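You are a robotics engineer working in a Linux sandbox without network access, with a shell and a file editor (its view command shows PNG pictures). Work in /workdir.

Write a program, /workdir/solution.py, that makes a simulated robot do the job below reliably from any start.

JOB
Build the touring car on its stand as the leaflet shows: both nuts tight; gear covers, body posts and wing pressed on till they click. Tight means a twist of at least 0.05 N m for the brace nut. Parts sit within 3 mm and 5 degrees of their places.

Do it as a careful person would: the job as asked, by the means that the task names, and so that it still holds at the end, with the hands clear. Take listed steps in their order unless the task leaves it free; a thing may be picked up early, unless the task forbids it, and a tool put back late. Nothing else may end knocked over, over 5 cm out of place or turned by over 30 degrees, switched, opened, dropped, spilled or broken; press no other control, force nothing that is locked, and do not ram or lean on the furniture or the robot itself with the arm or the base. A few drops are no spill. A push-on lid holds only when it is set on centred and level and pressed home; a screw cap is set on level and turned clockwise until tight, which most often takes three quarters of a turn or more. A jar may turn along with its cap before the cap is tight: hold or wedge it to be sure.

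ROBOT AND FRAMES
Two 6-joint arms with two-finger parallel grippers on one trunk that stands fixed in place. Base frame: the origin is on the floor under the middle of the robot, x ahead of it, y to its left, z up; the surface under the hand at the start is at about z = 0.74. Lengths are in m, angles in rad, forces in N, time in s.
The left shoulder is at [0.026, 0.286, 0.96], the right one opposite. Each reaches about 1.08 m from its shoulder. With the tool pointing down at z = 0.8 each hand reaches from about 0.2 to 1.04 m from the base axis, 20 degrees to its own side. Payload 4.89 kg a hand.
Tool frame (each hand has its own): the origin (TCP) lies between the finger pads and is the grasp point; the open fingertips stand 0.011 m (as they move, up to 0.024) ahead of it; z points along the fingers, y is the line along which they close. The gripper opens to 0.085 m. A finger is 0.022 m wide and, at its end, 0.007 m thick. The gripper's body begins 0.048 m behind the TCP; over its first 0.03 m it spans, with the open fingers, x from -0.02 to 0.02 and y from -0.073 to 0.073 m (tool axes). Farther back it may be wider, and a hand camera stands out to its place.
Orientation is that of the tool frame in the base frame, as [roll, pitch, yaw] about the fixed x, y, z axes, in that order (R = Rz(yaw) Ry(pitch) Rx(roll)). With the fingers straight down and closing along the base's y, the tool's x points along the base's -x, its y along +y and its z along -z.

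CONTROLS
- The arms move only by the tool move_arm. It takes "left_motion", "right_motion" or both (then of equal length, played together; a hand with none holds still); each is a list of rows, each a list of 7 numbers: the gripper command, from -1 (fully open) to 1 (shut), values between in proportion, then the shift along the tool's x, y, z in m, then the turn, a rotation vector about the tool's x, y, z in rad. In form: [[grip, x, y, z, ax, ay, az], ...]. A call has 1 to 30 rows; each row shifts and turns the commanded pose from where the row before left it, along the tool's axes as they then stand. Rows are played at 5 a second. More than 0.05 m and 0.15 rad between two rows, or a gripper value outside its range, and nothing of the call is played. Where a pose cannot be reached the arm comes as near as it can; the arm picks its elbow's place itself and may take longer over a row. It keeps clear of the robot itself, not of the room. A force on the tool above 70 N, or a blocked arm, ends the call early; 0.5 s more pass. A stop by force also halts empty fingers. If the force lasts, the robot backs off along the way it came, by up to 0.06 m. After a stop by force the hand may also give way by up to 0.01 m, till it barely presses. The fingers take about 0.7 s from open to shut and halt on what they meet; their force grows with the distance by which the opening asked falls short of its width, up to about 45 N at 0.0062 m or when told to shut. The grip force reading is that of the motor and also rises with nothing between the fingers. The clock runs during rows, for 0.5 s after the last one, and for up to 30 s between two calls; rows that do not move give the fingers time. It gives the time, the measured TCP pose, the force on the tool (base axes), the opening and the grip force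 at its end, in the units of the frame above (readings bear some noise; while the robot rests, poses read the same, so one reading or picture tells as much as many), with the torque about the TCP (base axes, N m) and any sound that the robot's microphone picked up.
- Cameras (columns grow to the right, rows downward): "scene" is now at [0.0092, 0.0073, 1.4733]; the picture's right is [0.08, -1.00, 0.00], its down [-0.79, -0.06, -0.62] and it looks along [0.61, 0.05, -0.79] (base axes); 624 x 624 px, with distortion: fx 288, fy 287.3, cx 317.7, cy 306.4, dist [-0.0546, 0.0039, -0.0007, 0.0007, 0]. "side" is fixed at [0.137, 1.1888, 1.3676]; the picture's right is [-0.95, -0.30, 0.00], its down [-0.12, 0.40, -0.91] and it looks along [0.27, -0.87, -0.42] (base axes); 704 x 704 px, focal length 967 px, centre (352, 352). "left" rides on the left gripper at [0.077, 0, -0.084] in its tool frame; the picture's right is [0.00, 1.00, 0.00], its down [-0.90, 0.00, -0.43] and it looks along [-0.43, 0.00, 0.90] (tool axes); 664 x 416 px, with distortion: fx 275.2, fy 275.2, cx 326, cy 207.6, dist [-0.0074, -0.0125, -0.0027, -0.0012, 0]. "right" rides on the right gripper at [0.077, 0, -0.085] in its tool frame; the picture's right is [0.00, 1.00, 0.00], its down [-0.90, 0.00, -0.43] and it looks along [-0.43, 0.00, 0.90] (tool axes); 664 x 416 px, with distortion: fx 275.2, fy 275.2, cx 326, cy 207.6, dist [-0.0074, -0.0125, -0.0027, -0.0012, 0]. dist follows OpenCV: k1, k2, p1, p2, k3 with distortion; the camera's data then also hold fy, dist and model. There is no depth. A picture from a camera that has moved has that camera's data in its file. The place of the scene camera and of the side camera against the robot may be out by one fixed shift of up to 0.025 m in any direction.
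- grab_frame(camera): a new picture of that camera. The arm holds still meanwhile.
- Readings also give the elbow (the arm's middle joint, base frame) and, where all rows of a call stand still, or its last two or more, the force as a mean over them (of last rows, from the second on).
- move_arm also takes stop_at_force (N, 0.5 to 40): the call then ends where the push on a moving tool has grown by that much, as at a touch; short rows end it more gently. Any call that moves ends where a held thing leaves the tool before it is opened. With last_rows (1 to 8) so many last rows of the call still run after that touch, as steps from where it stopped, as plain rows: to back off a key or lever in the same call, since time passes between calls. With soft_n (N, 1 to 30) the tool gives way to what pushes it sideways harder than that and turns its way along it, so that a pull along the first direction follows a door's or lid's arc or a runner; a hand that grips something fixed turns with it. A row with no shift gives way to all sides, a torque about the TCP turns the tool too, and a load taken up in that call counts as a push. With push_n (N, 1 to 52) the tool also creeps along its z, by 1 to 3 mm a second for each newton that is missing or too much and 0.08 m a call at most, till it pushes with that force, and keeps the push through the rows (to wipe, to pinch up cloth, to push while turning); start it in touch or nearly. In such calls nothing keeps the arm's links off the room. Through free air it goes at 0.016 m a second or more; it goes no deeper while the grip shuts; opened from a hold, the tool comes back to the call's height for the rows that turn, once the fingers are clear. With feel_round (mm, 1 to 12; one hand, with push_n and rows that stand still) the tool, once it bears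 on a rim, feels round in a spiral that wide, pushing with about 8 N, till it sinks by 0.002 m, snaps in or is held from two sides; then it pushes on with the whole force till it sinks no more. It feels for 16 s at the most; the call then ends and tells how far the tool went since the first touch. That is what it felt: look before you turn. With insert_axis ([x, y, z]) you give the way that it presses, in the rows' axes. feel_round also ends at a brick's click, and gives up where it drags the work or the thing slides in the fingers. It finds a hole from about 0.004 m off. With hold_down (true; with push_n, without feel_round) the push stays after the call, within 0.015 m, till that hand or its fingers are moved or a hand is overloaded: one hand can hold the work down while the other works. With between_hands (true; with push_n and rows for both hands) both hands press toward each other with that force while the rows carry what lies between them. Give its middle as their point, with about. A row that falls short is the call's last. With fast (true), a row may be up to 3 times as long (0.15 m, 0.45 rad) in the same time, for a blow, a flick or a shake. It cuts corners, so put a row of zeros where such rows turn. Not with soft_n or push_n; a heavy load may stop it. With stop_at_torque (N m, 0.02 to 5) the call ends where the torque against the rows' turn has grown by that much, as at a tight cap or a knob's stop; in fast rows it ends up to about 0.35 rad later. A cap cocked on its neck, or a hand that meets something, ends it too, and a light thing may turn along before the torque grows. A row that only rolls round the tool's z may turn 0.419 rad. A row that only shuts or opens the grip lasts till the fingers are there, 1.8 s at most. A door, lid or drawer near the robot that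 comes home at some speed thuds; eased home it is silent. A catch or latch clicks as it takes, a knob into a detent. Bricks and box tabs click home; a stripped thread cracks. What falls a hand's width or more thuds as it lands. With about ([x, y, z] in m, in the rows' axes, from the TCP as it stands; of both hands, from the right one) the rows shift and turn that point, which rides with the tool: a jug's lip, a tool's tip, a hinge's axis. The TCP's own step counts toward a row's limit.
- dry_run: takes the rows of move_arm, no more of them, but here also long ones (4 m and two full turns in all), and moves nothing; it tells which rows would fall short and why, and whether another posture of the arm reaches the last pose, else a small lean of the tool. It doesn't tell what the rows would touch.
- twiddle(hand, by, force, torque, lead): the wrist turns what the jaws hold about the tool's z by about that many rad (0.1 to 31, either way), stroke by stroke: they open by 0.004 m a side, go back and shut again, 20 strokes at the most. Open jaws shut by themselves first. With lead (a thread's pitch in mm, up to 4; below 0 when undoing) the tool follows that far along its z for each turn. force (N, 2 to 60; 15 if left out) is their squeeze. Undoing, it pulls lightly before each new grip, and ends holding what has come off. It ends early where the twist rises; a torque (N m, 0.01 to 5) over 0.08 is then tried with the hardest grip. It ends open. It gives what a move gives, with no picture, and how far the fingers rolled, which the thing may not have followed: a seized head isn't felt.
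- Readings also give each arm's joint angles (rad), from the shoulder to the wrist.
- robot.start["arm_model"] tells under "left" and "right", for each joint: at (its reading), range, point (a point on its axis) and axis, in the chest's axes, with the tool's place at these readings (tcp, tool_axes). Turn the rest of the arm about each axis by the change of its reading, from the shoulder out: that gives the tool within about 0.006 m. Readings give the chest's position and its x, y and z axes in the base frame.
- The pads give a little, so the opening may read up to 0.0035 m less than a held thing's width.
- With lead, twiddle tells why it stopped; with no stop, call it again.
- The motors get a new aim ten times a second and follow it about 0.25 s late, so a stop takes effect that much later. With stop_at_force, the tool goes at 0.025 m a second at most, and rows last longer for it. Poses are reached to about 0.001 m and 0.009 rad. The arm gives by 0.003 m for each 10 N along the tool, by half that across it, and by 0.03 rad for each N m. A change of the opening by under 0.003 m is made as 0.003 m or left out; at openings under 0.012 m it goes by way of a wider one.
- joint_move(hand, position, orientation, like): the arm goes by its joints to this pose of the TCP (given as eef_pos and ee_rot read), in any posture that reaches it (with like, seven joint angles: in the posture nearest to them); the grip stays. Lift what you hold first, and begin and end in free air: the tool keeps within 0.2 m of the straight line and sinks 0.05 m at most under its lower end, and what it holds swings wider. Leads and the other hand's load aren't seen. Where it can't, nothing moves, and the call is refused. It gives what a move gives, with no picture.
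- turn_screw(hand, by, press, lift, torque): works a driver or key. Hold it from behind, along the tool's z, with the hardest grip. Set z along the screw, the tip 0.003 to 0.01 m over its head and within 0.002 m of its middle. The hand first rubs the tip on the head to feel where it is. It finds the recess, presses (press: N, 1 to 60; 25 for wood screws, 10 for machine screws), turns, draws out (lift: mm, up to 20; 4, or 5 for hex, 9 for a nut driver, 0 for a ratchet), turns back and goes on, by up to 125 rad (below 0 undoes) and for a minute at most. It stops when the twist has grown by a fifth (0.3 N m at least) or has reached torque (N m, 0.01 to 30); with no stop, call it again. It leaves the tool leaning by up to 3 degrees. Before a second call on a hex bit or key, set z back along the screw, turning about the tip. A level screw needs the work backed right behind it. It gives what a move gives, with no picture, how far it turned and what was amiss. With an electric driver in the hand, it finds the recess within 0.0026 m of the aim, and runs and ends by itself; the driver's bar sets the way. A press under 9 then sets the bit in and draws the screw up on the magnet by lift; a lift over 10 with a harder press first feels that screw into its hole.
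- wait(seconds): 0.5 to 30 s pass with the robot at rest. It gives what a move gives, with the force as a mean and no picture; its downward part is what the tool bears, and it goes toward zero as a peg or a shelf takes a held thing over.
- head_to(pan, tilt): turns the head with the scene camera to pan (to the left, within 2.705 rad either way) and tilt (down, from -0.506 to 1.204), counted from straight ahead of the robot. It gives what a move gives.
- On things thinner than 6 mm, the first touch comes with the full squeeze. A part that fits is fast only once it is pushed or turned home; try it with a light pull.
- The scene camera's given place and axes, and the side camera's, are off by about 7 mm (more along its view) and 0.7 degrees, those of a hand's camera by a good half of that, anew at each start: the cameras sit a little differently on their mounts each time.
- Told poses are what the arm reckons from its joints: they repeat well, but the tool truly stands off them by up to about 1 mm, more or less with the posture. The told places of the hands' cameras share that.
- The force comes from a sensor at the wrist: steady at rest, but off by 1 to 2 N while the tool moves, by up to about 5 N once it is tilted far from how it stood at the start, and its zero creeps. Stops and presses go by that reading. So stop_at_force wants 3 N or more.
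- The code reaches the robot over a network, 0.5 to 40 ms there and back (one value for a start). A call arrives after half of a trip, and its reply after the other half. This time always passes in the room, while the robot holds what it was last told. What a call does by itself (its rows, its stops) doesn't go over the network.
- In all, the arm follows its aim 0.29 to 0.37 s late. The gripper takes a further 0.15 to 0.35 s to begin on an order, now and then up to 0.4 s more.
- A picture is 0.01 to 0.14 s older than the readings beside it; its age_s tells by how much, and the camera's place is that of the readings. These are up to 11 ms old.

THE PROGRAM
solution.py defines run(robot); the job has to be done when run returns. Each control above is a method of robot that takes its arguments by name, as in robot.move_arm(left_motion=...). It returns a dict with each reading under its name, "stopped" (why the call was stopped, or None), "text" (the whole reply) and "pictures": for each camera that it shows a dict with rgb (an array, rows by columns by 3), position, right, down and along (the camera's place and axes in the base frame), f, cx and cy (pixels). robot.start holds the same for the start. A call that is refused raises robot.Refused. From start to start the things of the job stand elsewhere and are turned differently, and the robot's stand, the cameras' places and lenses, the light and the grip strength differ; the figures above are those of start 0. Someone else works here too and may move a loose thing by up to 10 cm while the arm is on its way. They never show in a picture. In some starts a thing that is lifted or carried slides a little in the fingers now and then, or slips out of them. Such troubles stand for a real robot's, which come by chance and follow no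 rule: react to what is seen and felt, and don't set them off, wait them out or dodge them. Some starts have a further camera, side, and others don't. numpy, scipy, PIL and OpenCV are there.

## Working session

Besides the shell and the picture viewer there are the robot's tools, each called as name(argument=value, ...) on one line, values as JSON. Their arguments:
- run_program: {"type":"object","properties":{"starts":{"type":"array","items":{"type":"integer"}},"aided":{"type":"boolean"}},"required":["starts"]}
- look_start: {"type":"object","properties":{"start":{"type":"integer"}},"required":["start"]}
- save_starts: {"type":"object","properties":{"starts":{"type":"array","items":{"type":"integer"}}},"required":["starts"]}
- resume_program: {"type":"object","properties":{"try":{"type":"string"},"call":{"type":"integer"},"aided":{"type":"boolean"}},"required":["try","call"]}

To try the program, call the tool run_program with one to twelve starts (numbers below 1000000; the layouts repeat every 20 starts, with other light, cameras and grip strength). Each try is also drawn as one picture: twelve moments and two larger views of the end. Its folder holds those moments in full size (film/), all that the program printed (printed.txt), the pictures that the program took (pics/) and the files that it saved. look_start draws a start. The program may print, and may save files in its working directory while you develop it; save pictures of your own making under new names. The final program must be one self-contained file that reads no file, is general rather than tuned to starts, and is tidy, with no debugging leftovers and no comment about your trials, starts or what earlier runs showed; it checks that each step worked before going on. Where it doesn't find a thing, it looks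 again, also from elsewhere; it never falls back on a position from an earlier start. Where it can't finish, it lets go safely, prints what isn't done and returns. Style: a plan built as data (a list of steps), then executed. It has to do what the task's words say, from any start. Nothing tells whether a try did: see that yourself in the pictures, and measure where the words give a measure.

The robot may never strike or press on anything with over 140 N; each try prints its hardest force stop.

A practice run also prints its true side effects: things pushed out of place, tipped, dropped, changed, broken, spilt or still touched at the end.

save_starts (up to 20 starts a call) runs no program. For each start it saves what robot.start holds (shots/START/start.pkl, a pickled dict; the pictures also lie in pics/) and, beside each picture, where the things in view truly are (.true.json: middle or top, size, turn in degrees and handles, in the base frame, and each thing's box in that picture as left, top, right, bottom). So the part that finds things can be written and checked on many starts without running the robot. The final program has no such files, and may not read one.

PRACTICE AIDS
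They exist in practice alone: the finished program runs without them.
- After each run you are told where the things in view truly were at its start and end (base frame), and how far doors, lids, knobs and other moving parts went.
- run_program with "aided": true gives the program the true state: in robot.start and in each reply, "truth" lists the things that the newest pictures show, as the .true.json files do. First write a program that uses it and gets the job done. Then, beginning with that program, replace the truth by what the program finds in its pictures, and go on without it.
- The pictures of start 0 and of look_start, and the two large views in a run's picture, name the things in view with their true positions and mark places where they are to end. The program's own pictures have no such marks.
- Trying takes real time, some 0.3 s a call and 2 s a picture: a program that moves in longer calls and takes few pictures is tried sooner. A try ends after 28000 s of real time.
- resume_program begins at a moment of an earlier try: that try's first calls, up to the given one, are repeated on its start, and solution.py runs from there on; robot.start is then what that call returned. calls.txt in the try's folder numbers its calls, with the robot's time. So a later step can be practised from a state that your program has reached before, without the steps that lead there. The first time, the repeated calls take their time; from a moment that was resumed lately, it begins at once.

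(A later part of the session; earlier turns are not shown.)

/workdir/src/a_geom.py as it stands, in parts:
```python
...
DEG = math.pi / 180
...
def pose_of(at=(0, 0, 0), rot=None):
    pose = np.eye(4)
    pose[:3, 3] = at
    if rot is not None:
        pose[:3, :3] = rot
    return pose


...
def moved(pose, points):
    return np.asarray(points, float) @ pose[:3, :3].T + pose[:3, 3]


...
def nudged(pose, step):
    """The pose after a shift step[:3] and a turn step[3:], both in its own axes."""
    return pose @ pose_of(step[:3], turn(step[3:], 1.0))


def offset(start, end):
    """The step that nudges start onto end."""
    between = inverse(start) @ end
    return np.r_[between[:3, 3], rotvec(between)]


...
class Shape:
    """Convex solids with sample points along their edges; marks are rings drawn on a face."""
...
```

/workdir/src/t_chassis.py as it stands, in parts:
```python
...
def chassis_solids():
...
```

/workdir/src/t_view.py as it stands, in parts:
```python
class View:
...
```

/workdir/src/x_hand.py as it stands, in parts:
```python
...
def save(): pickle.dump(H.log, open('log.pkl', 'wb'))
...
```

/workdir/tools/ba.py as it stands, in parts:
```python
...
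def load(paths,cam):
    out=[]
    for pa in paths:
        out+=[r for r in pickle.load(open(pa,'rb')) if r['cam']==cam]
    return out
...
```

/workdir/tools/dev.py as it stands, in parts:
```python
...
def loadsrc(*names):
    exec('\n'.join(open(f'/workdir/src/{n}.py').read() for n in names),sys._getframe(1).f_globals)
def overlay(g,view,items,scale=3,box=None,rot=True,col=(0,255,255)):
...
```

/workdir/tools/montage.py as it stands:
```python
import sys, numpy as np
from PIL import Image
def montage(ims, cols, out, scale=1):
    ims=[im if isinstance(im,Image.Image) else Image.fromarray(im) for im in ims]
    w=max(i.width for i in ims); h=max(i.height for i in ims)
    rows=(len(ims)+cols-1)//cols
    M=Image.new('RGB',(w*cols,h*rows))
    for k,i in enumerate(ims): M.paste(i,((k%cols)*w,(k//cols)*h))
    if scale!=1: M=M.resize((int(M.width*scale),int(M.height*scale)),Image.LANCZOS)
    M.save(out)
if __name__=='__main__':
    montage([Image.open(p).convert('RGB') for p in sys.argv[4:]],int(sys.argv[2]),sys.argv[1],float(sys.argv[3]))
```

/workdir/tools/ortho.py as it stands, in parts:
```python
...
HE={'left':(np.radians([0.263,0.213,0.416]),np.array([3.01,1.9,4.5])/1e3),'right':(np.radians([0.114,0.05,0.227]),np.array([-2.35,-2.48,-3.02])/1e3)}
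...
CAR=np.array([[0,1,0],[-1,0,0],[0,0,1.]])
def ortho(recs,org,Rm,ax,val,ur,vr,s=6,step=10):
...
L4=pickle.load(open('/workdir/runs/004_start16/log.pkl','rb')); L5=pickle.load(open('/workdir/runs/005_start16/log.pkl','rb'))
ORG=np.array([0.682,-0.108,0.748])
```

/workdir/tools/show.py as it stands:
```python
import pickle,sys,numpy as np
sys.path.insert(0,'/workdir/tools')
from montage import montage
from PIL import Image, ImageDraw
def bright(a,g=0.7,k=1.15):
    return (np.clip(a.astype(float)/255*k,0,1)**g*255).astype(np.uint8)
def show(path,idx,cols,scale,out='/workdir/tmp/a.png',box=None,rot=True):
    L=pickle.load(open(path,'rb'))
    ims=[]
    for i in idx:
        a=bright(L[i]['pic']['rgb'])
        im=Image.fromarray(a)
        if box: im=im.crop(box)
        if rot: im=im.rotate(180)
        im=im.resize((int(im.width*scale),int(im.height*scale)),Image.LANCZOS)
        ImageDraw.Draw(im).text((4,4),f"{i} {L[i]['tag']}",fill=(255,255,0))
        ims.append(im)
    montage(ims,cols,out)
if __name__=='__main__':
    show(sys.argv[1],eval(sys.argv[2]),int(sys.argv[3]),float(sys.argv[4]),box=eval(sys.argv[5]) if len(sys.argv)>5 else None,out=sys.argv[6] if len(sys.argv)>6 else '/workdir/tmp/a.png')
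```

resume_program(try="009_start16", call=181)

```text
start 16: the program ran to its end; ended at 726 s after 157 calls; force stops 0; side effects: none; picture: runs/010_start16/film.png
truly, at the start (base frame, m): drive battery middle [0.485, 0.182, 0.757], turned -90.0 degrees; battery brace middle [0.459, 0.048, 0.758], turned 153.0 degrees; receiver middle [0.757, -0.11, 0.756], turned -153.0 degrees; steering servo middle [0.462, -0.093, 0.764], turned 80.0 degrees; speed control middle [0.731, 0.085, 0.758], turned -7.0 degrees; drive motor middle [0.484, -0.241, 0.765], turned -90.0 degrees; wheel axle middle [0.673, 0.229, 0.778], turned -89.0 degrees; wheel axle middle [0.731, -0.375, 0.778], turned -2.0 degrees; drive shaft middle [0.484, -0.376, 0.769], turned -90.0 degrees; top deck middle [0.552, -0.108, 0.762], turned -90.0 degrees; foam bumper middle [0.55, 0.124, 0.756], turned 0.0 degrees; brace nut middle [0.534, 0.249, 0.754], turned 101.0 degrees; brace nut middle [0.581, -0.484, 0.746], turned 30.0 degrees; gear cover middle [0.787, 0.237, 0.753], turned -165.0 degrees; gear cover middle [0.653, -0.497, 0.751], turned 92.0 degrees; body post middle [0.479, 0.246, 0.754], turned 70.0 degrees
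truly, at the end (base frame, m): drive battery middle [0.65, -0.122, 0.779], turned -89.0 degrees; battery brace middle [0.649, -0.122, 0.795], turned -89.0 degrees; receiver middle [0.76, -0.11, 0.756], turned -152.0 degrees; steering servo middle [0.717, -0.045, 0.78], turned -90.0 degrees; speed control middle [0.717, -0.09, 0.78], turned -90.0 degrees; drive motor middle [0.711, -0.143, 0.79], turned -90.0 degrees; wheel axle middle [0.684, -0.008, 0.79], turned -90.0 degrees; wheel axle middle [0.685, -0.208, 0.79], turned -90.0 degrees; drive shaft middle [0.538, -0.199, 0.761], turned -102.0 degrees; top deck middle [0.673, -0.108, 0.812], turned -94.0 degrees; foam bumper middle [0.684, 0.046, 0.778], turned -89.0 degrees; brace nut middle [0.65, -0.076, 0.799], turned 40.0 degrees; brace nut middle [0.581, -0.484, 0.746], turned 30.0 degrees; gear cover middle [0.684, -0.008, 0.801], turned -90.0 degrees; gear cover middle [0.656, -0.498, 0.751], turned 89.0 degrees; body post middle [0.632, 0.044, 0.755], turned 118.0 degrees
w35.9 g0.1   
bumper shut: t605.8 p[551.3  99.2 776. ] e[ 0.4  0.3 -0.8] F[-0.7 -0.4  0.7] T[0.08, -0.08, 0.02] w16.6 g24.7   
bumper lifted: t607.3 p[550.7  99.2 815.4] e[-0.3  0.2 -1.3] F[-0.8 -0.2 -0.4] T[0.05, -0.05, -0.03] w16.6 g25.1   
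bumper in: t616.5 p[658.3  47.1 802.5] e[1.6 1.1 7.5] F[0.7 1.1 4.3] T[0.11, -0.24, 0.08] w23.7 g24.6 stopped in row 13 (l  
    off goal [1.6 1.1 3.5]
open: t618.4 p[657.8  47.2 802.2] e[-0.5  0.1 -0.3] F[-0.5 -0.4  0.8] T[0.04, -0.05, 0.01] w31.1 g0.1   
wing down: t637.0 p[ 555.7 -364.   799.4] e[ 1.7 -1.6 10.7] F[ 0.9 -0.7  1.2] T[0.11, -0.01, -0.02] w40.7 g0.7 stopped in row 2 (ri  
wing shut: t638.8 p[ 555.8 -364.2  801.3] e[ 0.1 -0.2  1.9] F[ 1.4 -1.2  4. ] T[0.15, 0.05, -0.05] w0.0 g16.0   
wing lifted: t640.3 p[ 555.3 -364.4  839. ] e[-0.4 -0.4 -0.4] F[-0.1 -0.9  0.4] T[0.12, -0.02, -0.03] w0.0 g16.2   
wing hover: t697.1 p[ 659.8 -264.7  855.8] e[ 0.1 -0.4  0.1] F[ 0.3 -1.   0. ] T[0.11, 0.05, -0.01] w0.0 g16.6   
wing in: t699.9 p[ 659.6 -264.6  835.9] e[-0.1 -0.4  0.2] F[ 0.1 -0.9  0.4] T[0.14, -0.02, -0.01] w0.0 g16.6   
wing rest: t701.2 p[ 659.5 -264.6  835.9] e[-0.2 -0.3  0.2] F[ 0.  -0.8  0.2] T[0.12, -0.03, -0.01] w0.0 g16.4   
    off goal [-0.2 -0.4 -3.8]
wing open: t703.0 p[ 659.5 -264.6  835.9] e[-0.1 -0.3  0.1] F[ 0.  -0.7  0.2] T[0.09, 0.0, -0.01] w36.6 g0.1   
wing touch: t712.3 p[ 681.5 -260.1  845.6] e[-0.2  0.1 -0.6] F[-0.1 -0.7  0. ] T[0.12, -0.04, 0.01] w0.0 g20.1   
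   top at 73.36364791498329
wing push: t713.8 p[ 681.7 -260.1  843.7] e[ 0.   0.1 -0.4] F[-0.1 -0.8  0.3] T[0.12, -0.04, -0.01] w0.0 g20.5   
wing push: t715.2 p[ 681.6 -260.1  841.6] e[-0.1  0.1 -0.4] F[ 0.1 -0.8  0.2] T[0.15, -0.03, -0.01] w0.0 g20.3   
wing push: t716.6 p[ 681.4 -260.   839.5] e[-0.3  0.2 -0.4] F[ 0.3 -0.7  0.1] T[0.07, 0.01, -0.01] w0.0 g20.3   
wing push: t718.1 p[ 681.5 -260.2  837.6] e[-0.1 -0.1 -0.3] F[ 0.4 -0.7  0.3] T[0.12, 0.05, 0.0] w0.0 g20.1   
wing push: t719.6 p[ 681.5 -260.1  835.5] e[-0.1  0.  -0.3] F[ 0.3 -0.7  0.3] T[0.08, 0.02, -0.01] w0.0 g20.5   
wing push: t721.0 p[ 681.6 -260.   835.1] e[0.  0.1 1.4] F[-0.2 -1.   2.7] T[0.07, -0.03, -0.02] w0.0 g19.9   
wing push: t722.5 p[ 681.7 -260.5  834.1] e[ 0.1 -0.4  2.1] F[-1.2 -2.   5.8] T[0.11, 0.03, -0.01] w0.0 g20.1   
wing push: t723.9 p[ 681.7 -261.2  832.5] e[ 0.1 -1.1  2.5] F[-1.4 -2.8  6.3] T[0.03, 0.03, 0.01] w0.0 g20.5   
wing push: t725.4 p[ 681.8 -261.6  830.8] e[ 0.2 -1.5  2.8] F[-1.6 -4.2  6.3] T[0.0, 0.05, -0.02] w0.0 g20.0
```

```bash
cd /workdir; d=$(ls -d runs/*start16* | tail -1); echo $d; grep -v -e ' open' -e ' hover' -e ' down' -e lifted $d/printed.txt | cut -c1-260 | head -60; python3 -c "
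import pickle
print([(i,r['tag']) for i,r in enumerate(pickle.load(open('$d/log.pkl','rb')))])"
```

```text
runs/010_start16
cover push: t467.0 p[ 645.5 -259.7  787.5] e[ -0.2  -0.1 -80.8] F[ 0.4 -0.2  0.2] T[0.0, -0.04, 0.0] w0.0 g18.4   
ight_joint angles: [0.047, 0.565, 0.0, 1.834, 2.402, 1.578, -1.553]
right_elbow: [0.2869, -0.4018, 1.319]
right joints allow a turn about the tool's z of: [4.538, -1.396]
chest position: [-0.0, 0.0, 0.96]
chest axes: [[1.0, 0.0, 0.0], [0.0, 1.0, 0.0], [0.0, 0.0, 1.0]]
head pan, tilt: [-0.206, 1.018]
open: t468.9 p[ 642.6 -260.3  792.2] e[-2.9 -0.6  4.7] F[-11.3  -1.7   8. ] T[0.12, -0.5, -0.07] w45.5 g0.1   
cover shut: t487.1 p[791.8 236.2 772.5] e[0.2 0.  0. ] F[-1.   0.2  0.9] T[-0.04, -0.19, 0.0] w40.0 g25.2   
cover in: t497.3 p[682.7  -7.5 824.5] e[ 1.  -0.3  7.9] F[-0.7 -0.3  2.1] T[-0.02, -0.13, 0.04] w40.0 g24.8 stopped in row 9 (le  
cover rest: t498.6 p[682.3  -7.4 824.7] e[-0.4  0.1  0.2] F[ 1.5 -0.9  1.1] T[0.02, -0.13, 0.05] w40.0 g24.5   
    off goal [ 0.6 -0.2  4.1]
cover touch: t511.2 p[681.9  -7.3 833.1] e[ 0.2 -0.1  9.9] F[-0.7 -0.2  1.6] T[0.02, -0.1, -0.01] w0.0 g15.0 stopped in row 6 (le  
   top at 60.863647914983176
cover push: t512.6 p[682.   -7.4 832.9] e[ 0.1 -0.1  1.8] F[-1.1 -0.1  4.5] T[0.05, -0.07, -0.01] w0.0 g14.9   
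cover push: t514.1 p[682.2  -7.5 832.8] e[ 0.3 -0.2  3.7] F[-1.7  0.4  8.5] T[0.06, -0.03, 0.0] w0.0 g15.4   
cover push: t515.5 p[682.4  -7.5 832.5] e[ 0.5 -0.2  5.4] F[-0.6  0.4 11.8] T[0.04, -0.11, 0.01] w0.0 g15.3   
cover push: t517.0 p[682.3  -7.  832.1] e[0.4 0.3 7. ] F[-2.6  1.7 14.2] T[0.05, -0.03, 0.03] w0.0 g14.6   
cover push: t518.4 p[682.5  -6.5 830.6] e[0.6 0.8 7.5] F[-1.6  3.  15.7] T[0.03, -0.08, 0.01] w0.0 g15.5   
cover push: t519.9 p[682.5  -6.4 830.4] e[0.6 0.9 9.3] F[-2.   4.6 18.1] T[0.05, -0.03, 0.0] w0.0 g14.9   
cover push: t521.3 p[682.4  -6.  829.7] e[ 0.5  1.3 10.6] F[-5.5  6.7 22.6] T[-0.02, 0.07, -0.07] w0.0 g15.4  ['heard: snap'] 
cover push: t522.8 p[682.5  -5.1 828.9] e[ 0.6  2.2 11.8] F[-6.2  9.3 24.6] T[0.05, 0.04, -0.1] w0.0 g15.0   
cover push: t524.3 p[683.   -4.3 827.7] e[ 1.1  3.  12.6] F[-5.8 12.  27. ] T[0.09, 0.1, -0.1] w0.0 g15.5   
deck shut: t533.6 p[ 551.5 -108.1  785.3] e[-0.4  0.1  0.3] F[-0.6 -0.5  0.6] T[0.06, -0.09, -0.01] w10.0 g24.9   
deck in: t540.1 p[ 681.9 -107.4  851.5] e[ 0.2 -0.2 17. ] F[-0.5 -0.1 -0.2] T[0.08, -0.12, -0.05] w10.0 g24.6 stopped in row 6 (le  
deck rest: t541.4 p[ 681.9 -107.1  852. ] e[0.  0.3 0.5] F[ 0.2 -0.1 -0.2] T[0.05, -0.15, -0.19] w10.0 g24.5   
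    off goal [ 0.2  0.1 13.5]
post shut: t555.1 p[485.  243.1 774.2] e[-2.2 -0.3 -0.1] F[-1.3  1.7  1.4] T[-0.31, -0.23, 0.18] w12.9 g25.2   
post in: t565.1 p[660.9  27.4 845.4] e[-1.3  0.2 12.4] F[ 2.2 -0.2  1.7] T[-0.01, 0.22, -0.03] w12.9 g24.9 stopped in row 7 (le  
post rest: t566.4 p[660.9  27.4 845.4] e[0. 0. 0.] F[ 2.  -0.6  1.5] T[0.01, 0.21, -0.01] w12.9 g24.6   
    off goal [-1.3  0.2  8.4]
post touch: t577.9 p[681.9  23.8 862.5] e[0.2 0.  0.3] F[-0.5 -0.6  0.2] T[0.06, -0.09, 0.0] w0.0 g18.9   
   top at 90.26364791498327
post push: t579.4 p[681.9  23.9 859.9] e[ 0.2  0.1 -0.4] F[-0.4 -0.4  0.6] T[0.05, -0.08, 0.0] w0.0 g19.2   
post push: t580.8 p[682.1  23.9 858.3] e[0.3 0.1 0.1] F[-0.6 -0.4  0.7] T[0.03, -0.1, 0.0] w0.0 g18.7   
post push: t582.3 p[681.8  23.8 856.1] e[-0.  -0.  -0.1] F[-0.7 -0.6  0.6] T[0.06, -0.12, -0.01] w0.0 g19.4   
post push: t583.7 p[681.8  23.7 854. ] e[-0.  -0.1 -0.2] F[-0.8 -0.3  0.6] T[0.04, -0.11, -0.01] w0.0 g19.5   
post push: t585.2 p[681.9  23.9 852.1] e[ 0.1  0.1 -0.1] F[-0.6 -0.2  0.5] T[0.02, -0.12, 0.0] w0.0 g19.3   
post push: t586.6 p[681.8  23.7 849.8] e[-0.  -0.1 -0.4] F[-0.4 -0.4  0.1] T[0.1, -0.05, 0.0] w0.0 g19.2   
post push: t588.1 p[682.   23.5 847.9] e[ 0.2 -0.3 -0.2] F[-0.6 -0.6  0.7] T[0.12, -0.1, 0.0] w0.0 g20.1   
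post push: t589.5 p[682.   23.5 847.9] e[ 0.1 -0.2  1.9] F[-1.5 -0.1  4.6] T[0.1, -0.09, 0.0] w0.0 g19.0   
post push: t591.0 p[682.   23.7 847.6] e[ 0.1 -0.   3.6] F[-2.4  0.8  8.2] T[0.15, -0.09, -0.02] w0.0 g19.1   
bumper shut: t605.8 p[551.3  99.2 776. ] e[ 0.4  0.3 -0.8] F[-0.7 -0.4  0.7] T[0.08, -0.08, 0.02] w16.6 g24.7   
bumper in: t616.5 p[658.3  47.1 802.5] e[1.6 1.1 7.5] F[0.7 1.1 4.3] T[0.11, -0.24, 0.08] w23.7 g24.6 stopped in row 13 (l  
    off goal [1.6 1.1 3.5]
open: t618.4 p[657.8  47.2 802.2] e[-0.5  0.1 -0.3] F[-0.5 -0.4  0.8] T[0.04, -0.05, 0.01] w31.1 g0.1   
wing shut: t638.8 p[ 555.8 -364.2  801.3] e[ 0.1 -0.2  1.9] F[ 1.4 -1.2  4. ] T[0.15, 0.05, -0.05] w0.0 g16.0   
wing in: t699.9 p[ 659.6 -264.6  835.9] e[-0.1 -0.4  0.2] F[ 0.1 -0.9  0.4] T[0.14, -0.02, -0.01] w0.0 g16.6   
wing rest: t701.2 p[ 659.5 -264.6  835.9] e[-0.2 -0.3  0.2] F[ 0.  -0.8  0.2] T[0.12, -0.03, -0.01] w0.0 g16.4   
    off goal [-0.2 -0.4 -3.8]
wing touch: t712.3 p[ 681.5 -260.1  845.6] e[-0.2  0.1 -0.6] F[-0.1 -0.7  0. ] T[0.12, -0.04, 0.01] w0.0 g20.1   
   top at 73.36364791498329
wing push: t713.8 p[ 681.7 -260.1  843.7] e[ 0.   0.1 -0.4] F[-0.1 -0.8  0.3] T[0.12, -0.04, -0.01] w0.0 g20.5   
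wing push: t715.2 p[ 681.6 -260.1  841.6] e[-0.1  0.1 -0.4] F[ 0.1 -0.8  0.2] T[0.15, -0.03, -0.01] w0.0 g20.3   
wing push: t716.6 p[ 681.4 -260.   839.5] e[-0.3  0.2 -0.4] F[ 0.3 -0.7  0.1] T[0.07, 0.01, -0.01] w0.0 g20.3   
wing push: t718.1 p[ 681.5 -260.2  837.6] e[-0.1 -0.1 -0.3] F[ 0.4 -0.7  0.3] T[0.12, 0.05, 0.0] w0.0 g20.1   
wing push: t719.6 p[ 681.5 -260.1  835.5] e[-0.1  0.  -0.3] F[ 0.3 -0.7  0.3] T[0.08, 0.02, -0.01] w0.0 g20.5   
wing push: t721.0 p[ 681.6 -260.   835.1] e[0.  0.1 1.4] F[-0.2 -1.   2.7] T[0.07, -0.03, -0.02] w0.0 g19.9   
wing push: t722.5 p[ 681.7 -260.5  834.1] e[ 0.1 -0.4  2.1] F[-1.2 -2.   5.8] T[0.11, 0.03, -0.01] w0.0 g20.1   
wing push: t723.9 p[ 681.7 -261.2  832.5] e[ 0.1 -1.1  2.5] F[-1.4 -2.8  6.3] T[0.03, 0.03, 0.01] w0.0 g20.5   
[(0, 'cover pushed'), (1, 'cover done'), (2, 'cover pre'), (3, 'cover shut'), (4, 'cover lifted'), (5, 'cover hover'), (6, 'cover done'), (7, 'cover over'), (8, 'cover pressed'), (9, 'cover done'), (10, 'deck pre'), (11, 'deck shut'), (12, 'deck lifted'), (13, 'deck hover'), (14, 'deck done'), (15, 'post pre'), (16, 'post shut'), (17, 'post lifted'), (18, 'post hover'), (19, 'post done'), (20, 'post over'), (21, 'post pressed'), (22, 'post done'), (23, 'bumper pre'), (24, 'bumper shut'), (25, 'bumper lifted'), (26, 'bumper via'), (27, 'bumper hover'), (28, 'bumper done'), (29, 'wing pre'), (30, 'wing shut'), (31, 'wing lifted'), (32, 'wing under'), (33, 'wing under'), (34, 'wing under'), (35, 'wing under'), (36, 'wing under'), (37, 'wing under'), (38, 'wing hover'), (39, 'wing done'), (40, 'wing over'), (41, 'wing pressed'), (42, 'wing done')]
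```

```bash
cd /workdir; python3 tools/show.py runs/010_start16/log.pkl "[0,7,8,9,13,14,18,19,26,28,29,30]" 3 1.4 "(100,90,552,370)"; head -3 runs/010_start16/calls.txt; sed -n '50,56p;178,186p' runs/010_start16/calls.txt; sed -n '50,56p' runs/009_start16/calls.txt
```

```text
1 3.2 s move_arm
2 5.2 s move_arm
3 10.3 s move_arm
50 129.0 s grab_frame
51 180.2 s twiddle
52 180.2 s grab_frame
53 181.3 s move_arm
54 182.4 s move_arm
55 242.4 s twiddle
56 242.4 s grab_frame
178 459.4 s move_arm
179 459.4 s grab_frame
180 462.1 s move_arm
181 463.3 s move_arm
182 467.0 s move_arm
183 467.0 s grab_frame
184 468.9 s move_arm
185 469.9 s move_arm
186 469.9 s grab_frame
50 129.0 s grab_frame
51 180.2 s twiddle
52 180.2 s grab_frame
53 181.3 s move_arm
54 182.4 s move_arm
55 242.4 s twiddle
56 242.4 s grab_frame
```

View /workdir/tmp/a.png

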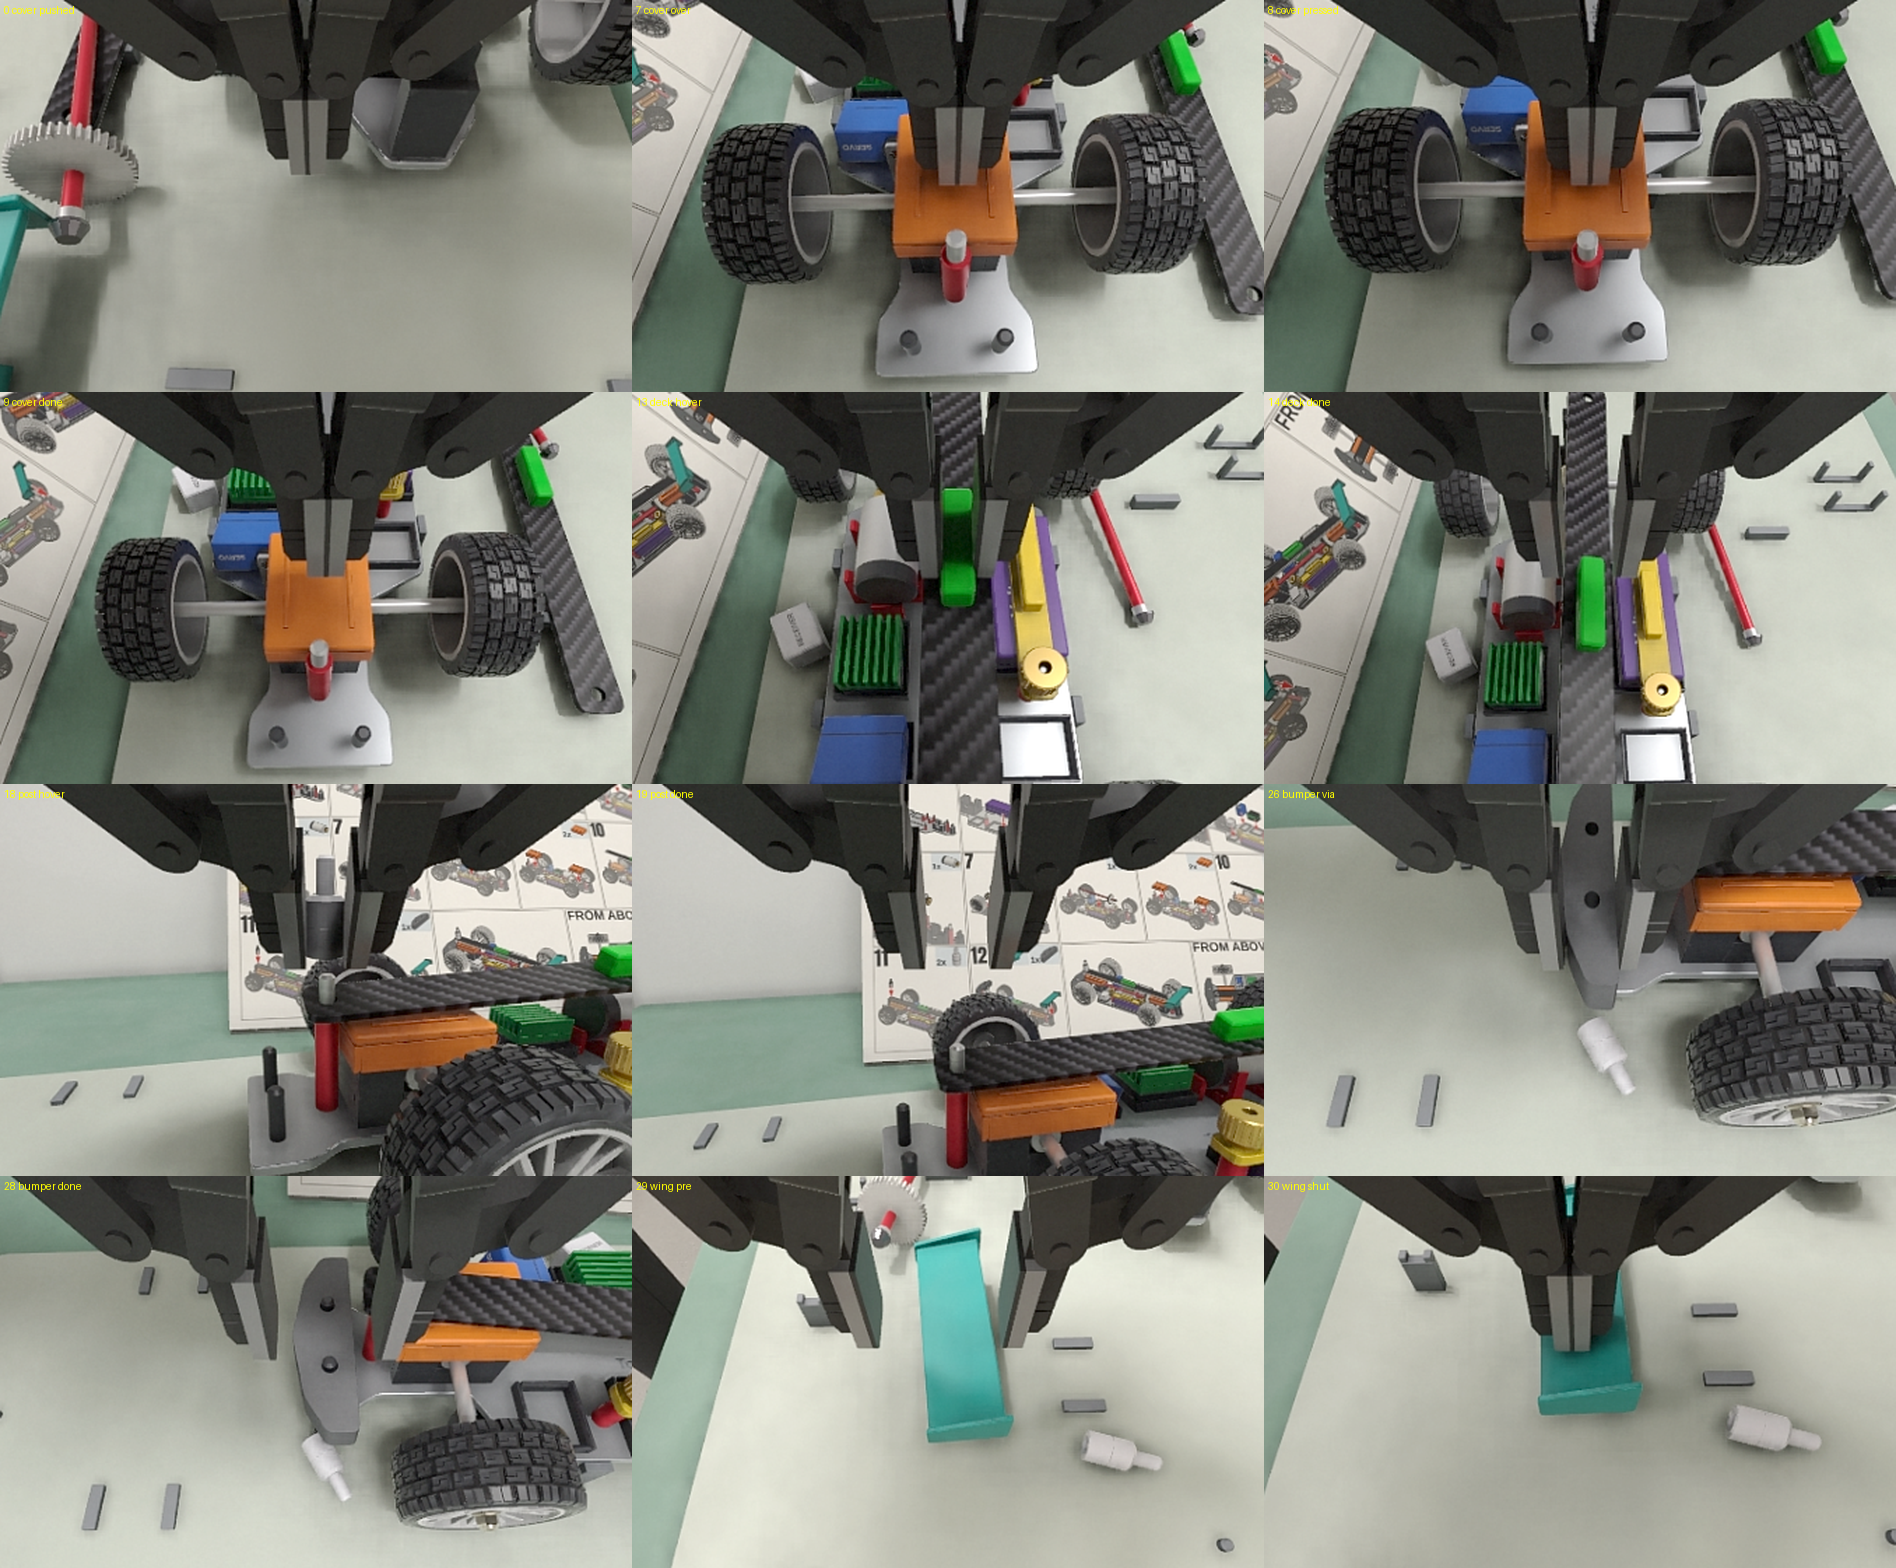

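```bash
cd /workdir; cat > tmp/f3.py <<'E'
import sys; sys.path.insert(0,'/workdir/tools')
from dev import *
loadsrc('a_geom','t_view','t_chassis')
import ortho
ch=Shape(chassis_solids(),spacing=2)
def mk(r):
    v=View(r['pic']); w,t=ortho.HE[r['cam']]; v.pose=nudged(v.told,np.r_[t*1e3,w]); v.open[245:]=0; v.open[205:,290:365]=0; v.rec=r; return v
L=pickle.load(open('runs/010_start16/log.pkl','rb'))
P=pose_of((684,-108,747),ortho.CAR)
ims=[]
for i in (7,8,9,20,21,22):
    v=mk(L[i]); p,info,s=fit(ch,P,[v],reaches=(8,6,4,3,2,1.5)); print(i,L[i]['tag'],offset(P,p)[:3].round(1),(offset(P,p)[3:]/DEG).round(2),round(s,2), moved(p,(-150,0,22)).round(1))
    ims.append(overlay(globals(),v,[(ch,p)],scale=2,box=(126,60,526,300)))
montage(ims[:2],2,'tmp/a.png')
im=[ortho.ortho([r for r in ortho.L4[15:] if r['tag'].endswith(t)][:8],ortho.ORG,ortho.CAR,'y',-30,(-170,170),(-10,60),4.7) for t in ()]
print(sorted({r['tag'] for r in ortho.L4[15:]}))
print([(i,r['tag']) for i,r in enumerate(ortho.L4) if int(r['tag'].split('el')[-1] if 'el' in r['tag'] else 0)>=65])
E
python3 tmp/f3.py
```

```text
7 cover over [-2.1  2.4  0.7] [0.45 0.88 1.45] 0.28 [682.4  43.7 772. ]
8 cover pressed [-1.   3.4 -3.8] [ 0.76 -1.03  1.17] 0.22 [684.   43.4 762.5]
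9 cover done [-1.4  3.2  1.4] [0.56 0.83 0.97] 0.3 [684.5  43.1 772.6]
20 post over [-0.6  1.8  0.3] [0.34 0.13 0.63] 0.37 [684.   42.5 769.6]
21 post pressed [-1.5  2.9 -1.4] [0.28 1.02 1.12] 0.36 [683.9  43.  770.3]
22 post done [-0.9  2.2  0.4] [0.16 0.11 0.86] 0.42 [683.9  42.9 769.7]
['chassis -0.04 az-135 el40', 'chassis -0.04 az-178 el40', 'chassis -0.04 az-45 el55', 'chassis -0.04 az-90 el15', 'chassis -0.04 az-90 el55', 'chassis -0.04 az0 el0', 'chassis -0.04 az0 el35', 'chassis -0.04 az0 el68', 'chassis -0.04 az135 el40', 'chassis -0.04 az45 el55', 'chassis -0.04 az90 el15', 'chassis -0.04 az90 el55', 'chassis -0.1 az-135 el40', 'chassis -0.1 az-178 el40', 'chassis -0.1 az-45 el55', 'chassis -0.1 az-90 el15', 'chassis -0.1 az-90 el55', 'chassis -0.1 az0 el0', 'chassis -0.1 az0 el35', 'chassis -0.1 az0 el68', 'chassis -0.1 az135 el40', 'chassis -0.1 az45 el55', 'chassis -0.1 az90 el15', 'chassis -0.1 az90 el55', 'chassis -0.15 az-135 el40', 'chassis -0.15 az-178 el40', 'chassis -0.15 az-45 el55', 'chassis -0.15 az-90 el15', 'chassis -0.15 az-90 el55', 'chassis -0.15 az0 el0', 'chassis -0.15 az0 el35', 'chassis -0.15 az0 el68', 'chassis -0.15 az135 el40', 'chassis -0.15 az45 el55', 'chassis -0.15 az90 el15', 'chassis -0.15 az90 el55', 'chassis 0.0 az0 el20', 'chassis 0.0 az90 el30', 'chassis 0.02 az-135 el40', 'chassis 0.02 az-178 el40', 'chassis 0.02 az-45 el55', 'chassis 0.02 az-90 el15', 'chassis 0.02 az-90 el55', 'chassis 0.02 az0 el0', 'chassis 0.02 az0 el35', 'chassis 0.02 az0 el68', 'chassis 0.02 az135 el40', 'chassis 0.02 az45 el55', 'chassis 0.02 az90 el15', 'chassis 0.02 az90 el55', 'chassis 0.09 az-135 el40', 'chassis 0.09 az-178 el40', 'chassis 0.09 az-45 el55', 'chassis 0.09 az-90 el15', 'chassis 0.09 az-90 el55', 'chassis 0.09 az0 el0', 'chassis 0.09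 az0 el35', 'chassis 0.09 az0 el68', 'chassis 0.09 az135 el40', 'chassis 0.09 az45 el55', 'chassis 0.09 az90 el15', 'chassis 0.09 az90 el55', 'chassis 0.15 az-135 el40', 'chassis 0.15 az-178 el40', 'chassis 0.15 az-45 el55', 'chassis 0.15 az-90 el15', 'chassis 0.15 az-90 el55', 'chassis 0.15 az0 el0', 'chassis 0.15 az0 el35', 'chassis 0.15 az0 el68', 'chassis 0.15 az135 el40', 'chassis 0.15 az45 el55', 'chassis 0.15 az90 el15', 'chassis 0.15 az90 el55']
[(27, 'chassis -0.15 az0 el68'), (28, 'chassis -0.1 az0 el68'), (29, 'chassis -0.04 az0 el68'), (30, 'chassis 0.02 az0 el68'), (31, 'chassis 0.09 az0 el68'), (32, 'chassis 0.15 az0 el68')]
```

View /workdir/tmp/a.png

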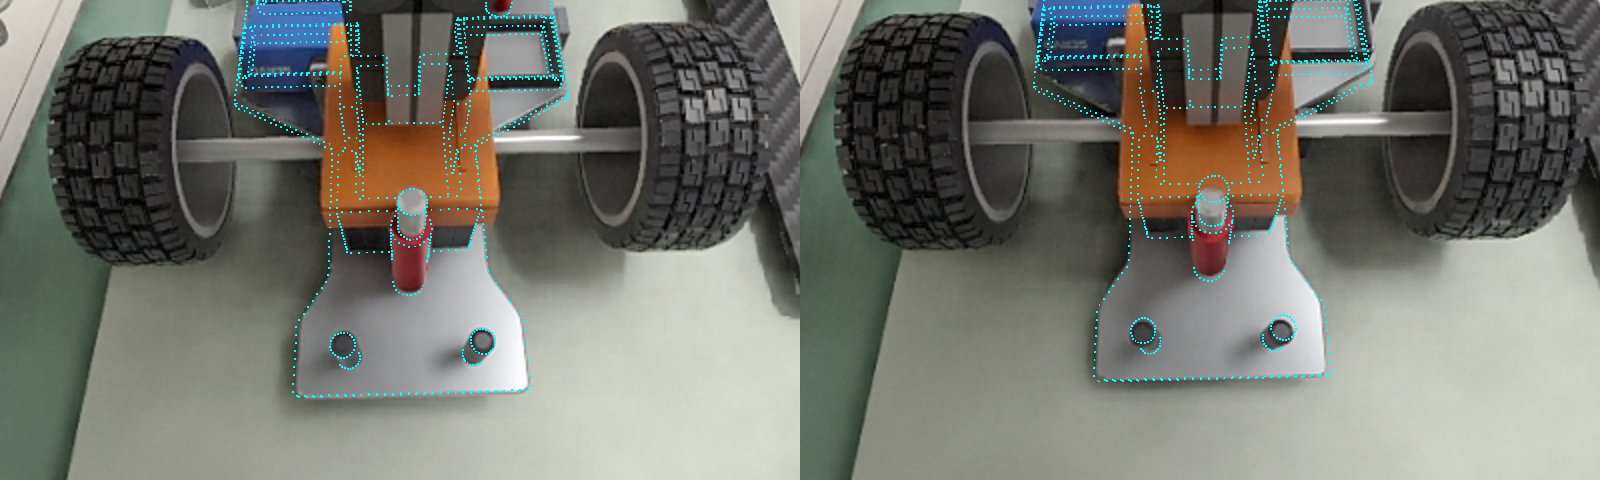

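```bash
cd /workdir; python3 - <<'E'
import sys; sys.path.insert(0,'tools')
from ortho import *
ims=[ortho([L4[i]],ORG,CAR,'y',-30,(-170,170),(-15,50),5.6) for i in (27,29,32)]
ims+=[ortho([L5[i] for i in (1,2,3,4)][k:k+1],ORG,CAR,'y',-30,(-170,170),(-15,50),5.6) for k in (2,3)]
ims+=[ortho([L5[57]],ORG,CAR,'y',-30,(-170,170),(-15,50),5.6)]
montage(ims,1,'tmp/a.png')
E
```

```text
(no output)
```

View /workdir/tmp/a.png

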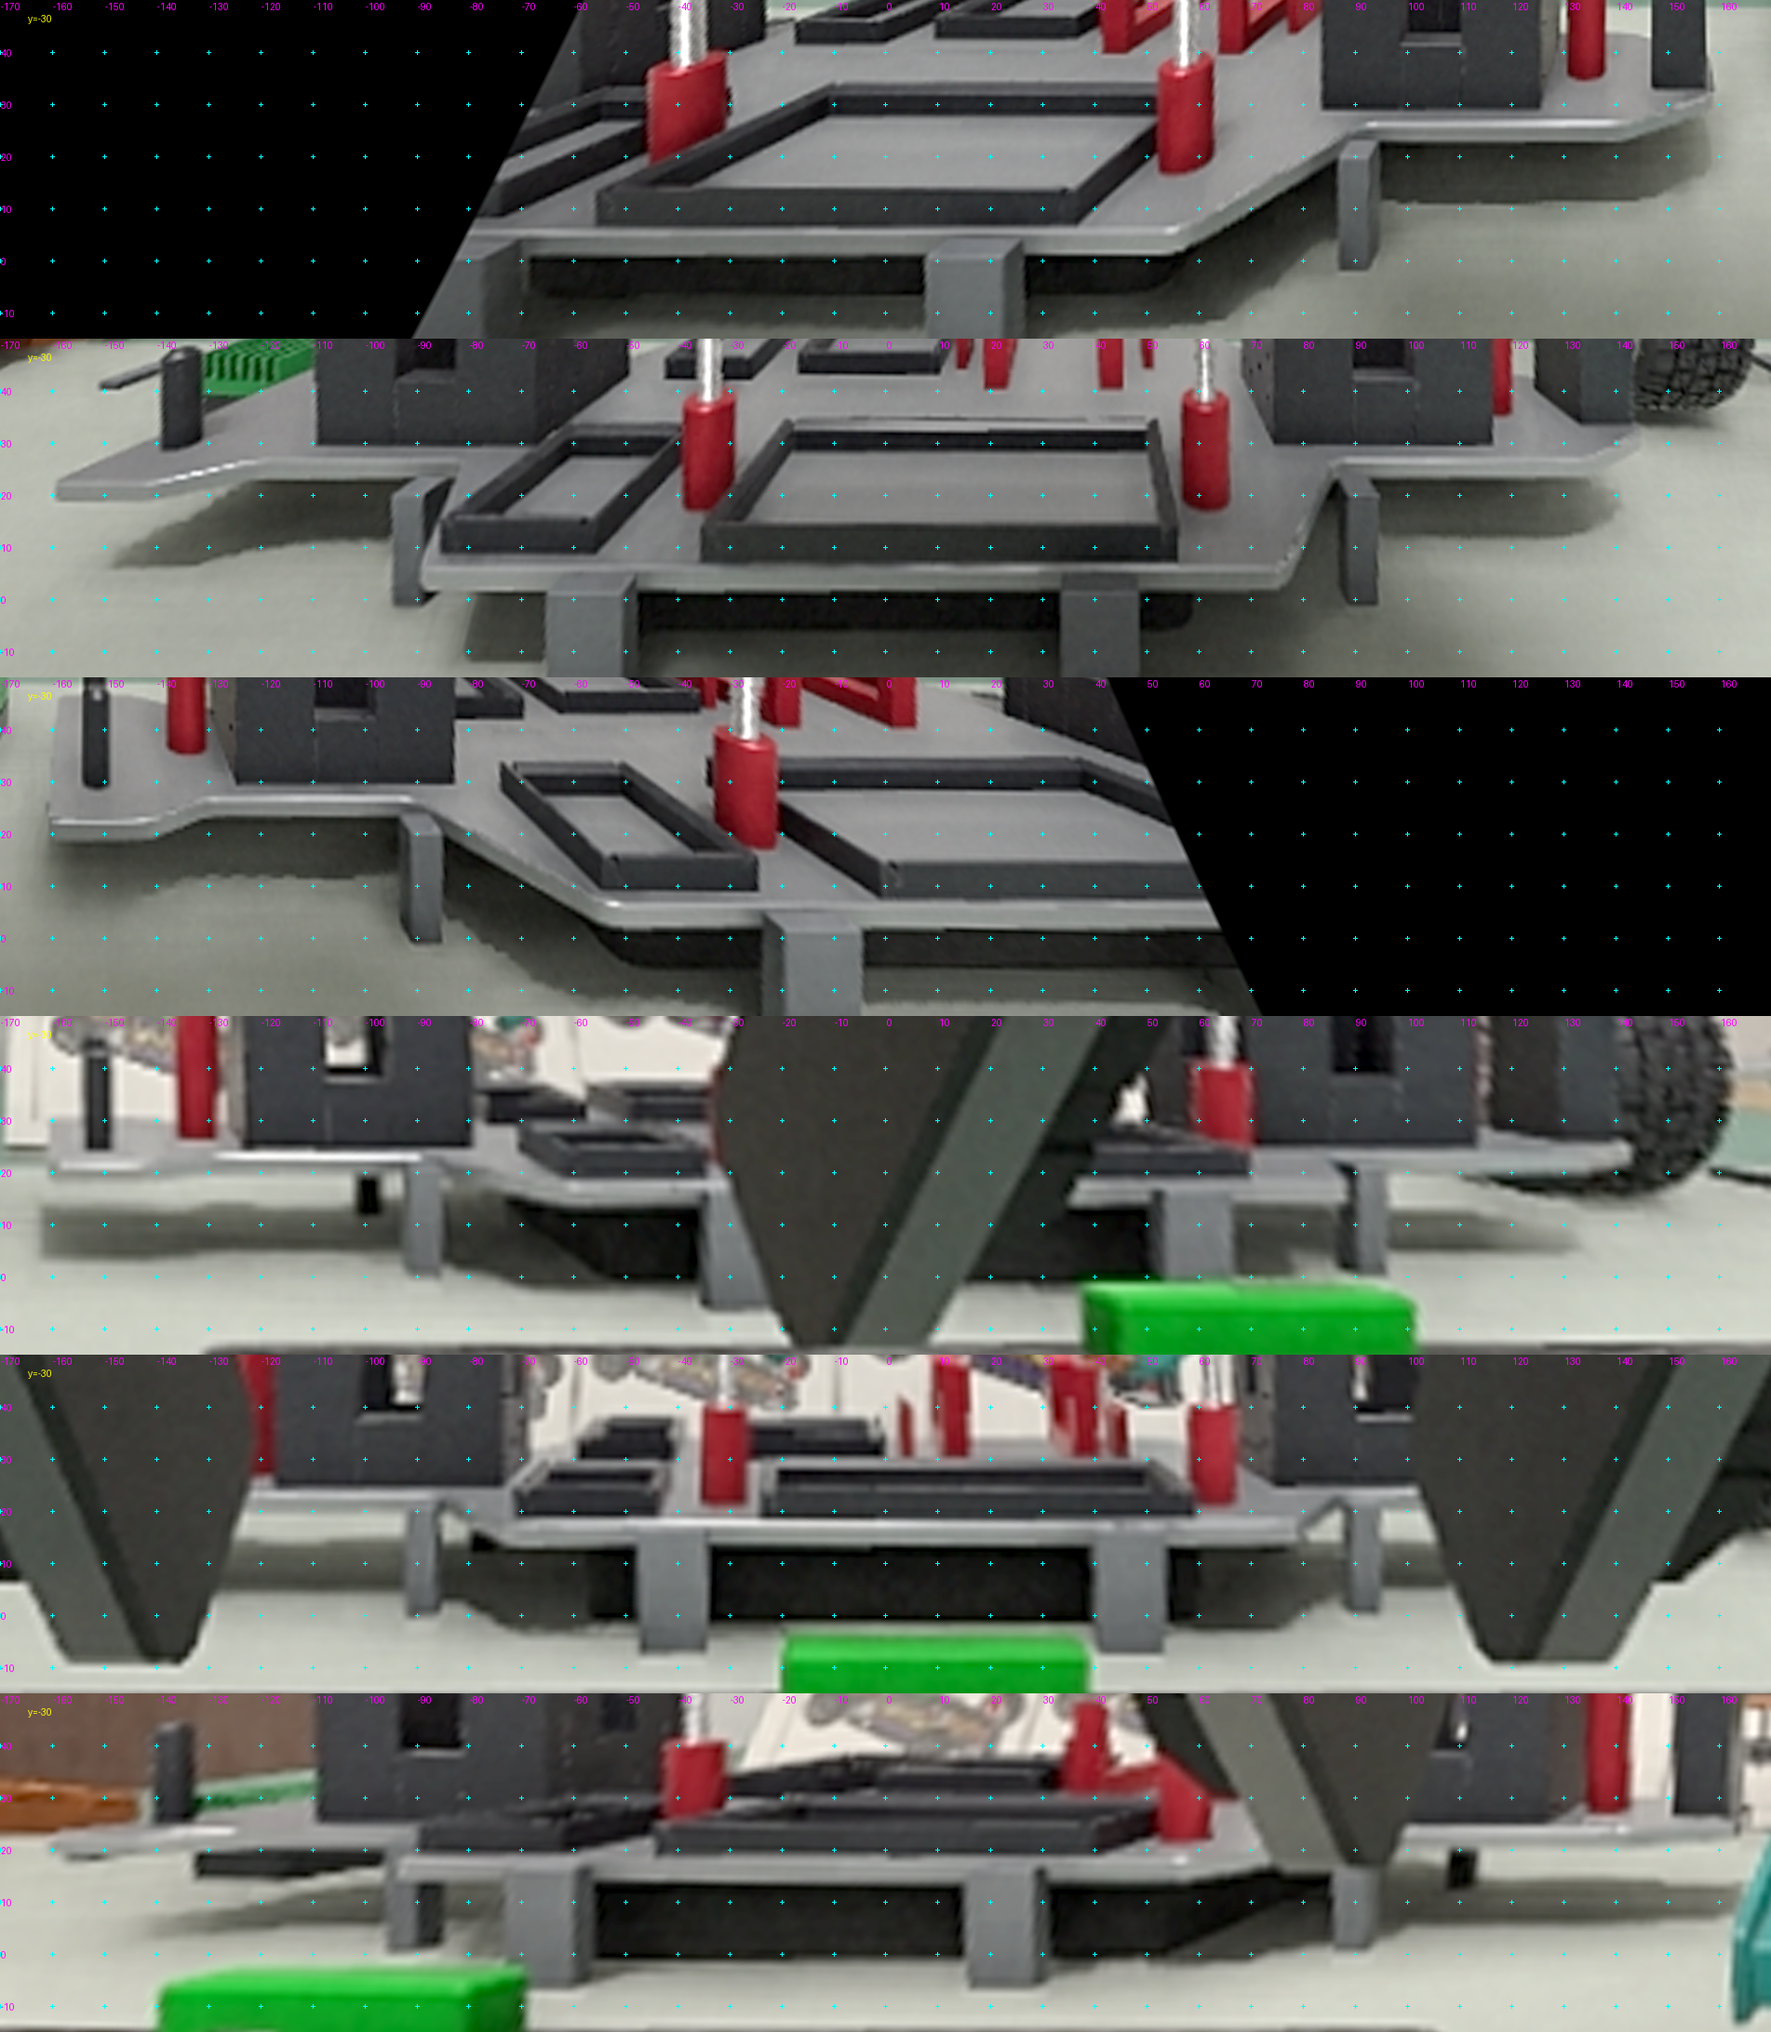

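```bash
cd /workdir; python3 - <<'E'
import sys; sys.path.insert(0,'tools')
from ortho import *
L10=pickle.load(open('runs/010_start16/log.pkl','rb'))
top=[r for r in L5 if r['tag'].endswith('el10') or r['tag'].endswith('el15') or r['tag'].endswith('el30') or r['tag'].endswith('el35')]+[r for r in L4[15:] if r['tag'].endswith(' el0') or r['tag'].endswith('el15')or r['tag'].endswith('el20')]
a=ortho(top,ORG,CAR,'z',1,(-400,0),(-310,150),4.5,20); b=ortho(top,ORG,CAR,'z',1,(0,460),(-310,150),4.0,20)
a.save('tmp/a.png'); b.save('tmp/b.png')
E
```

```text
bash:  2386 Killed                     python3 - <<'E'
import sys; sys.path.insert(0,'tools')
from ortho import *
L10=pickle.load(open('runs/010_start16/log.pkl','rb'))
top=[r for r in L5 if r['tag'].endswith('el10') or r['tag'].endswith('el15') or r['tag'].endswith('el30') or r['tag'].endswith('el35')]+[r for r in L4[15:] if r['tag'].endswith(' el0') or r['tag'].endswith('el15')or r['tag'].endswith('el20')]
a=ortho(top,ORG,CAR,'z',1,(-400,0),(-310,150),4.5,20); b=ortho(top,ORG,CAR,'z',1,(0,460),(-310,150),4.0,20)
a.save('tmp/a.png'); b.save('tmp/b.png')
E
```

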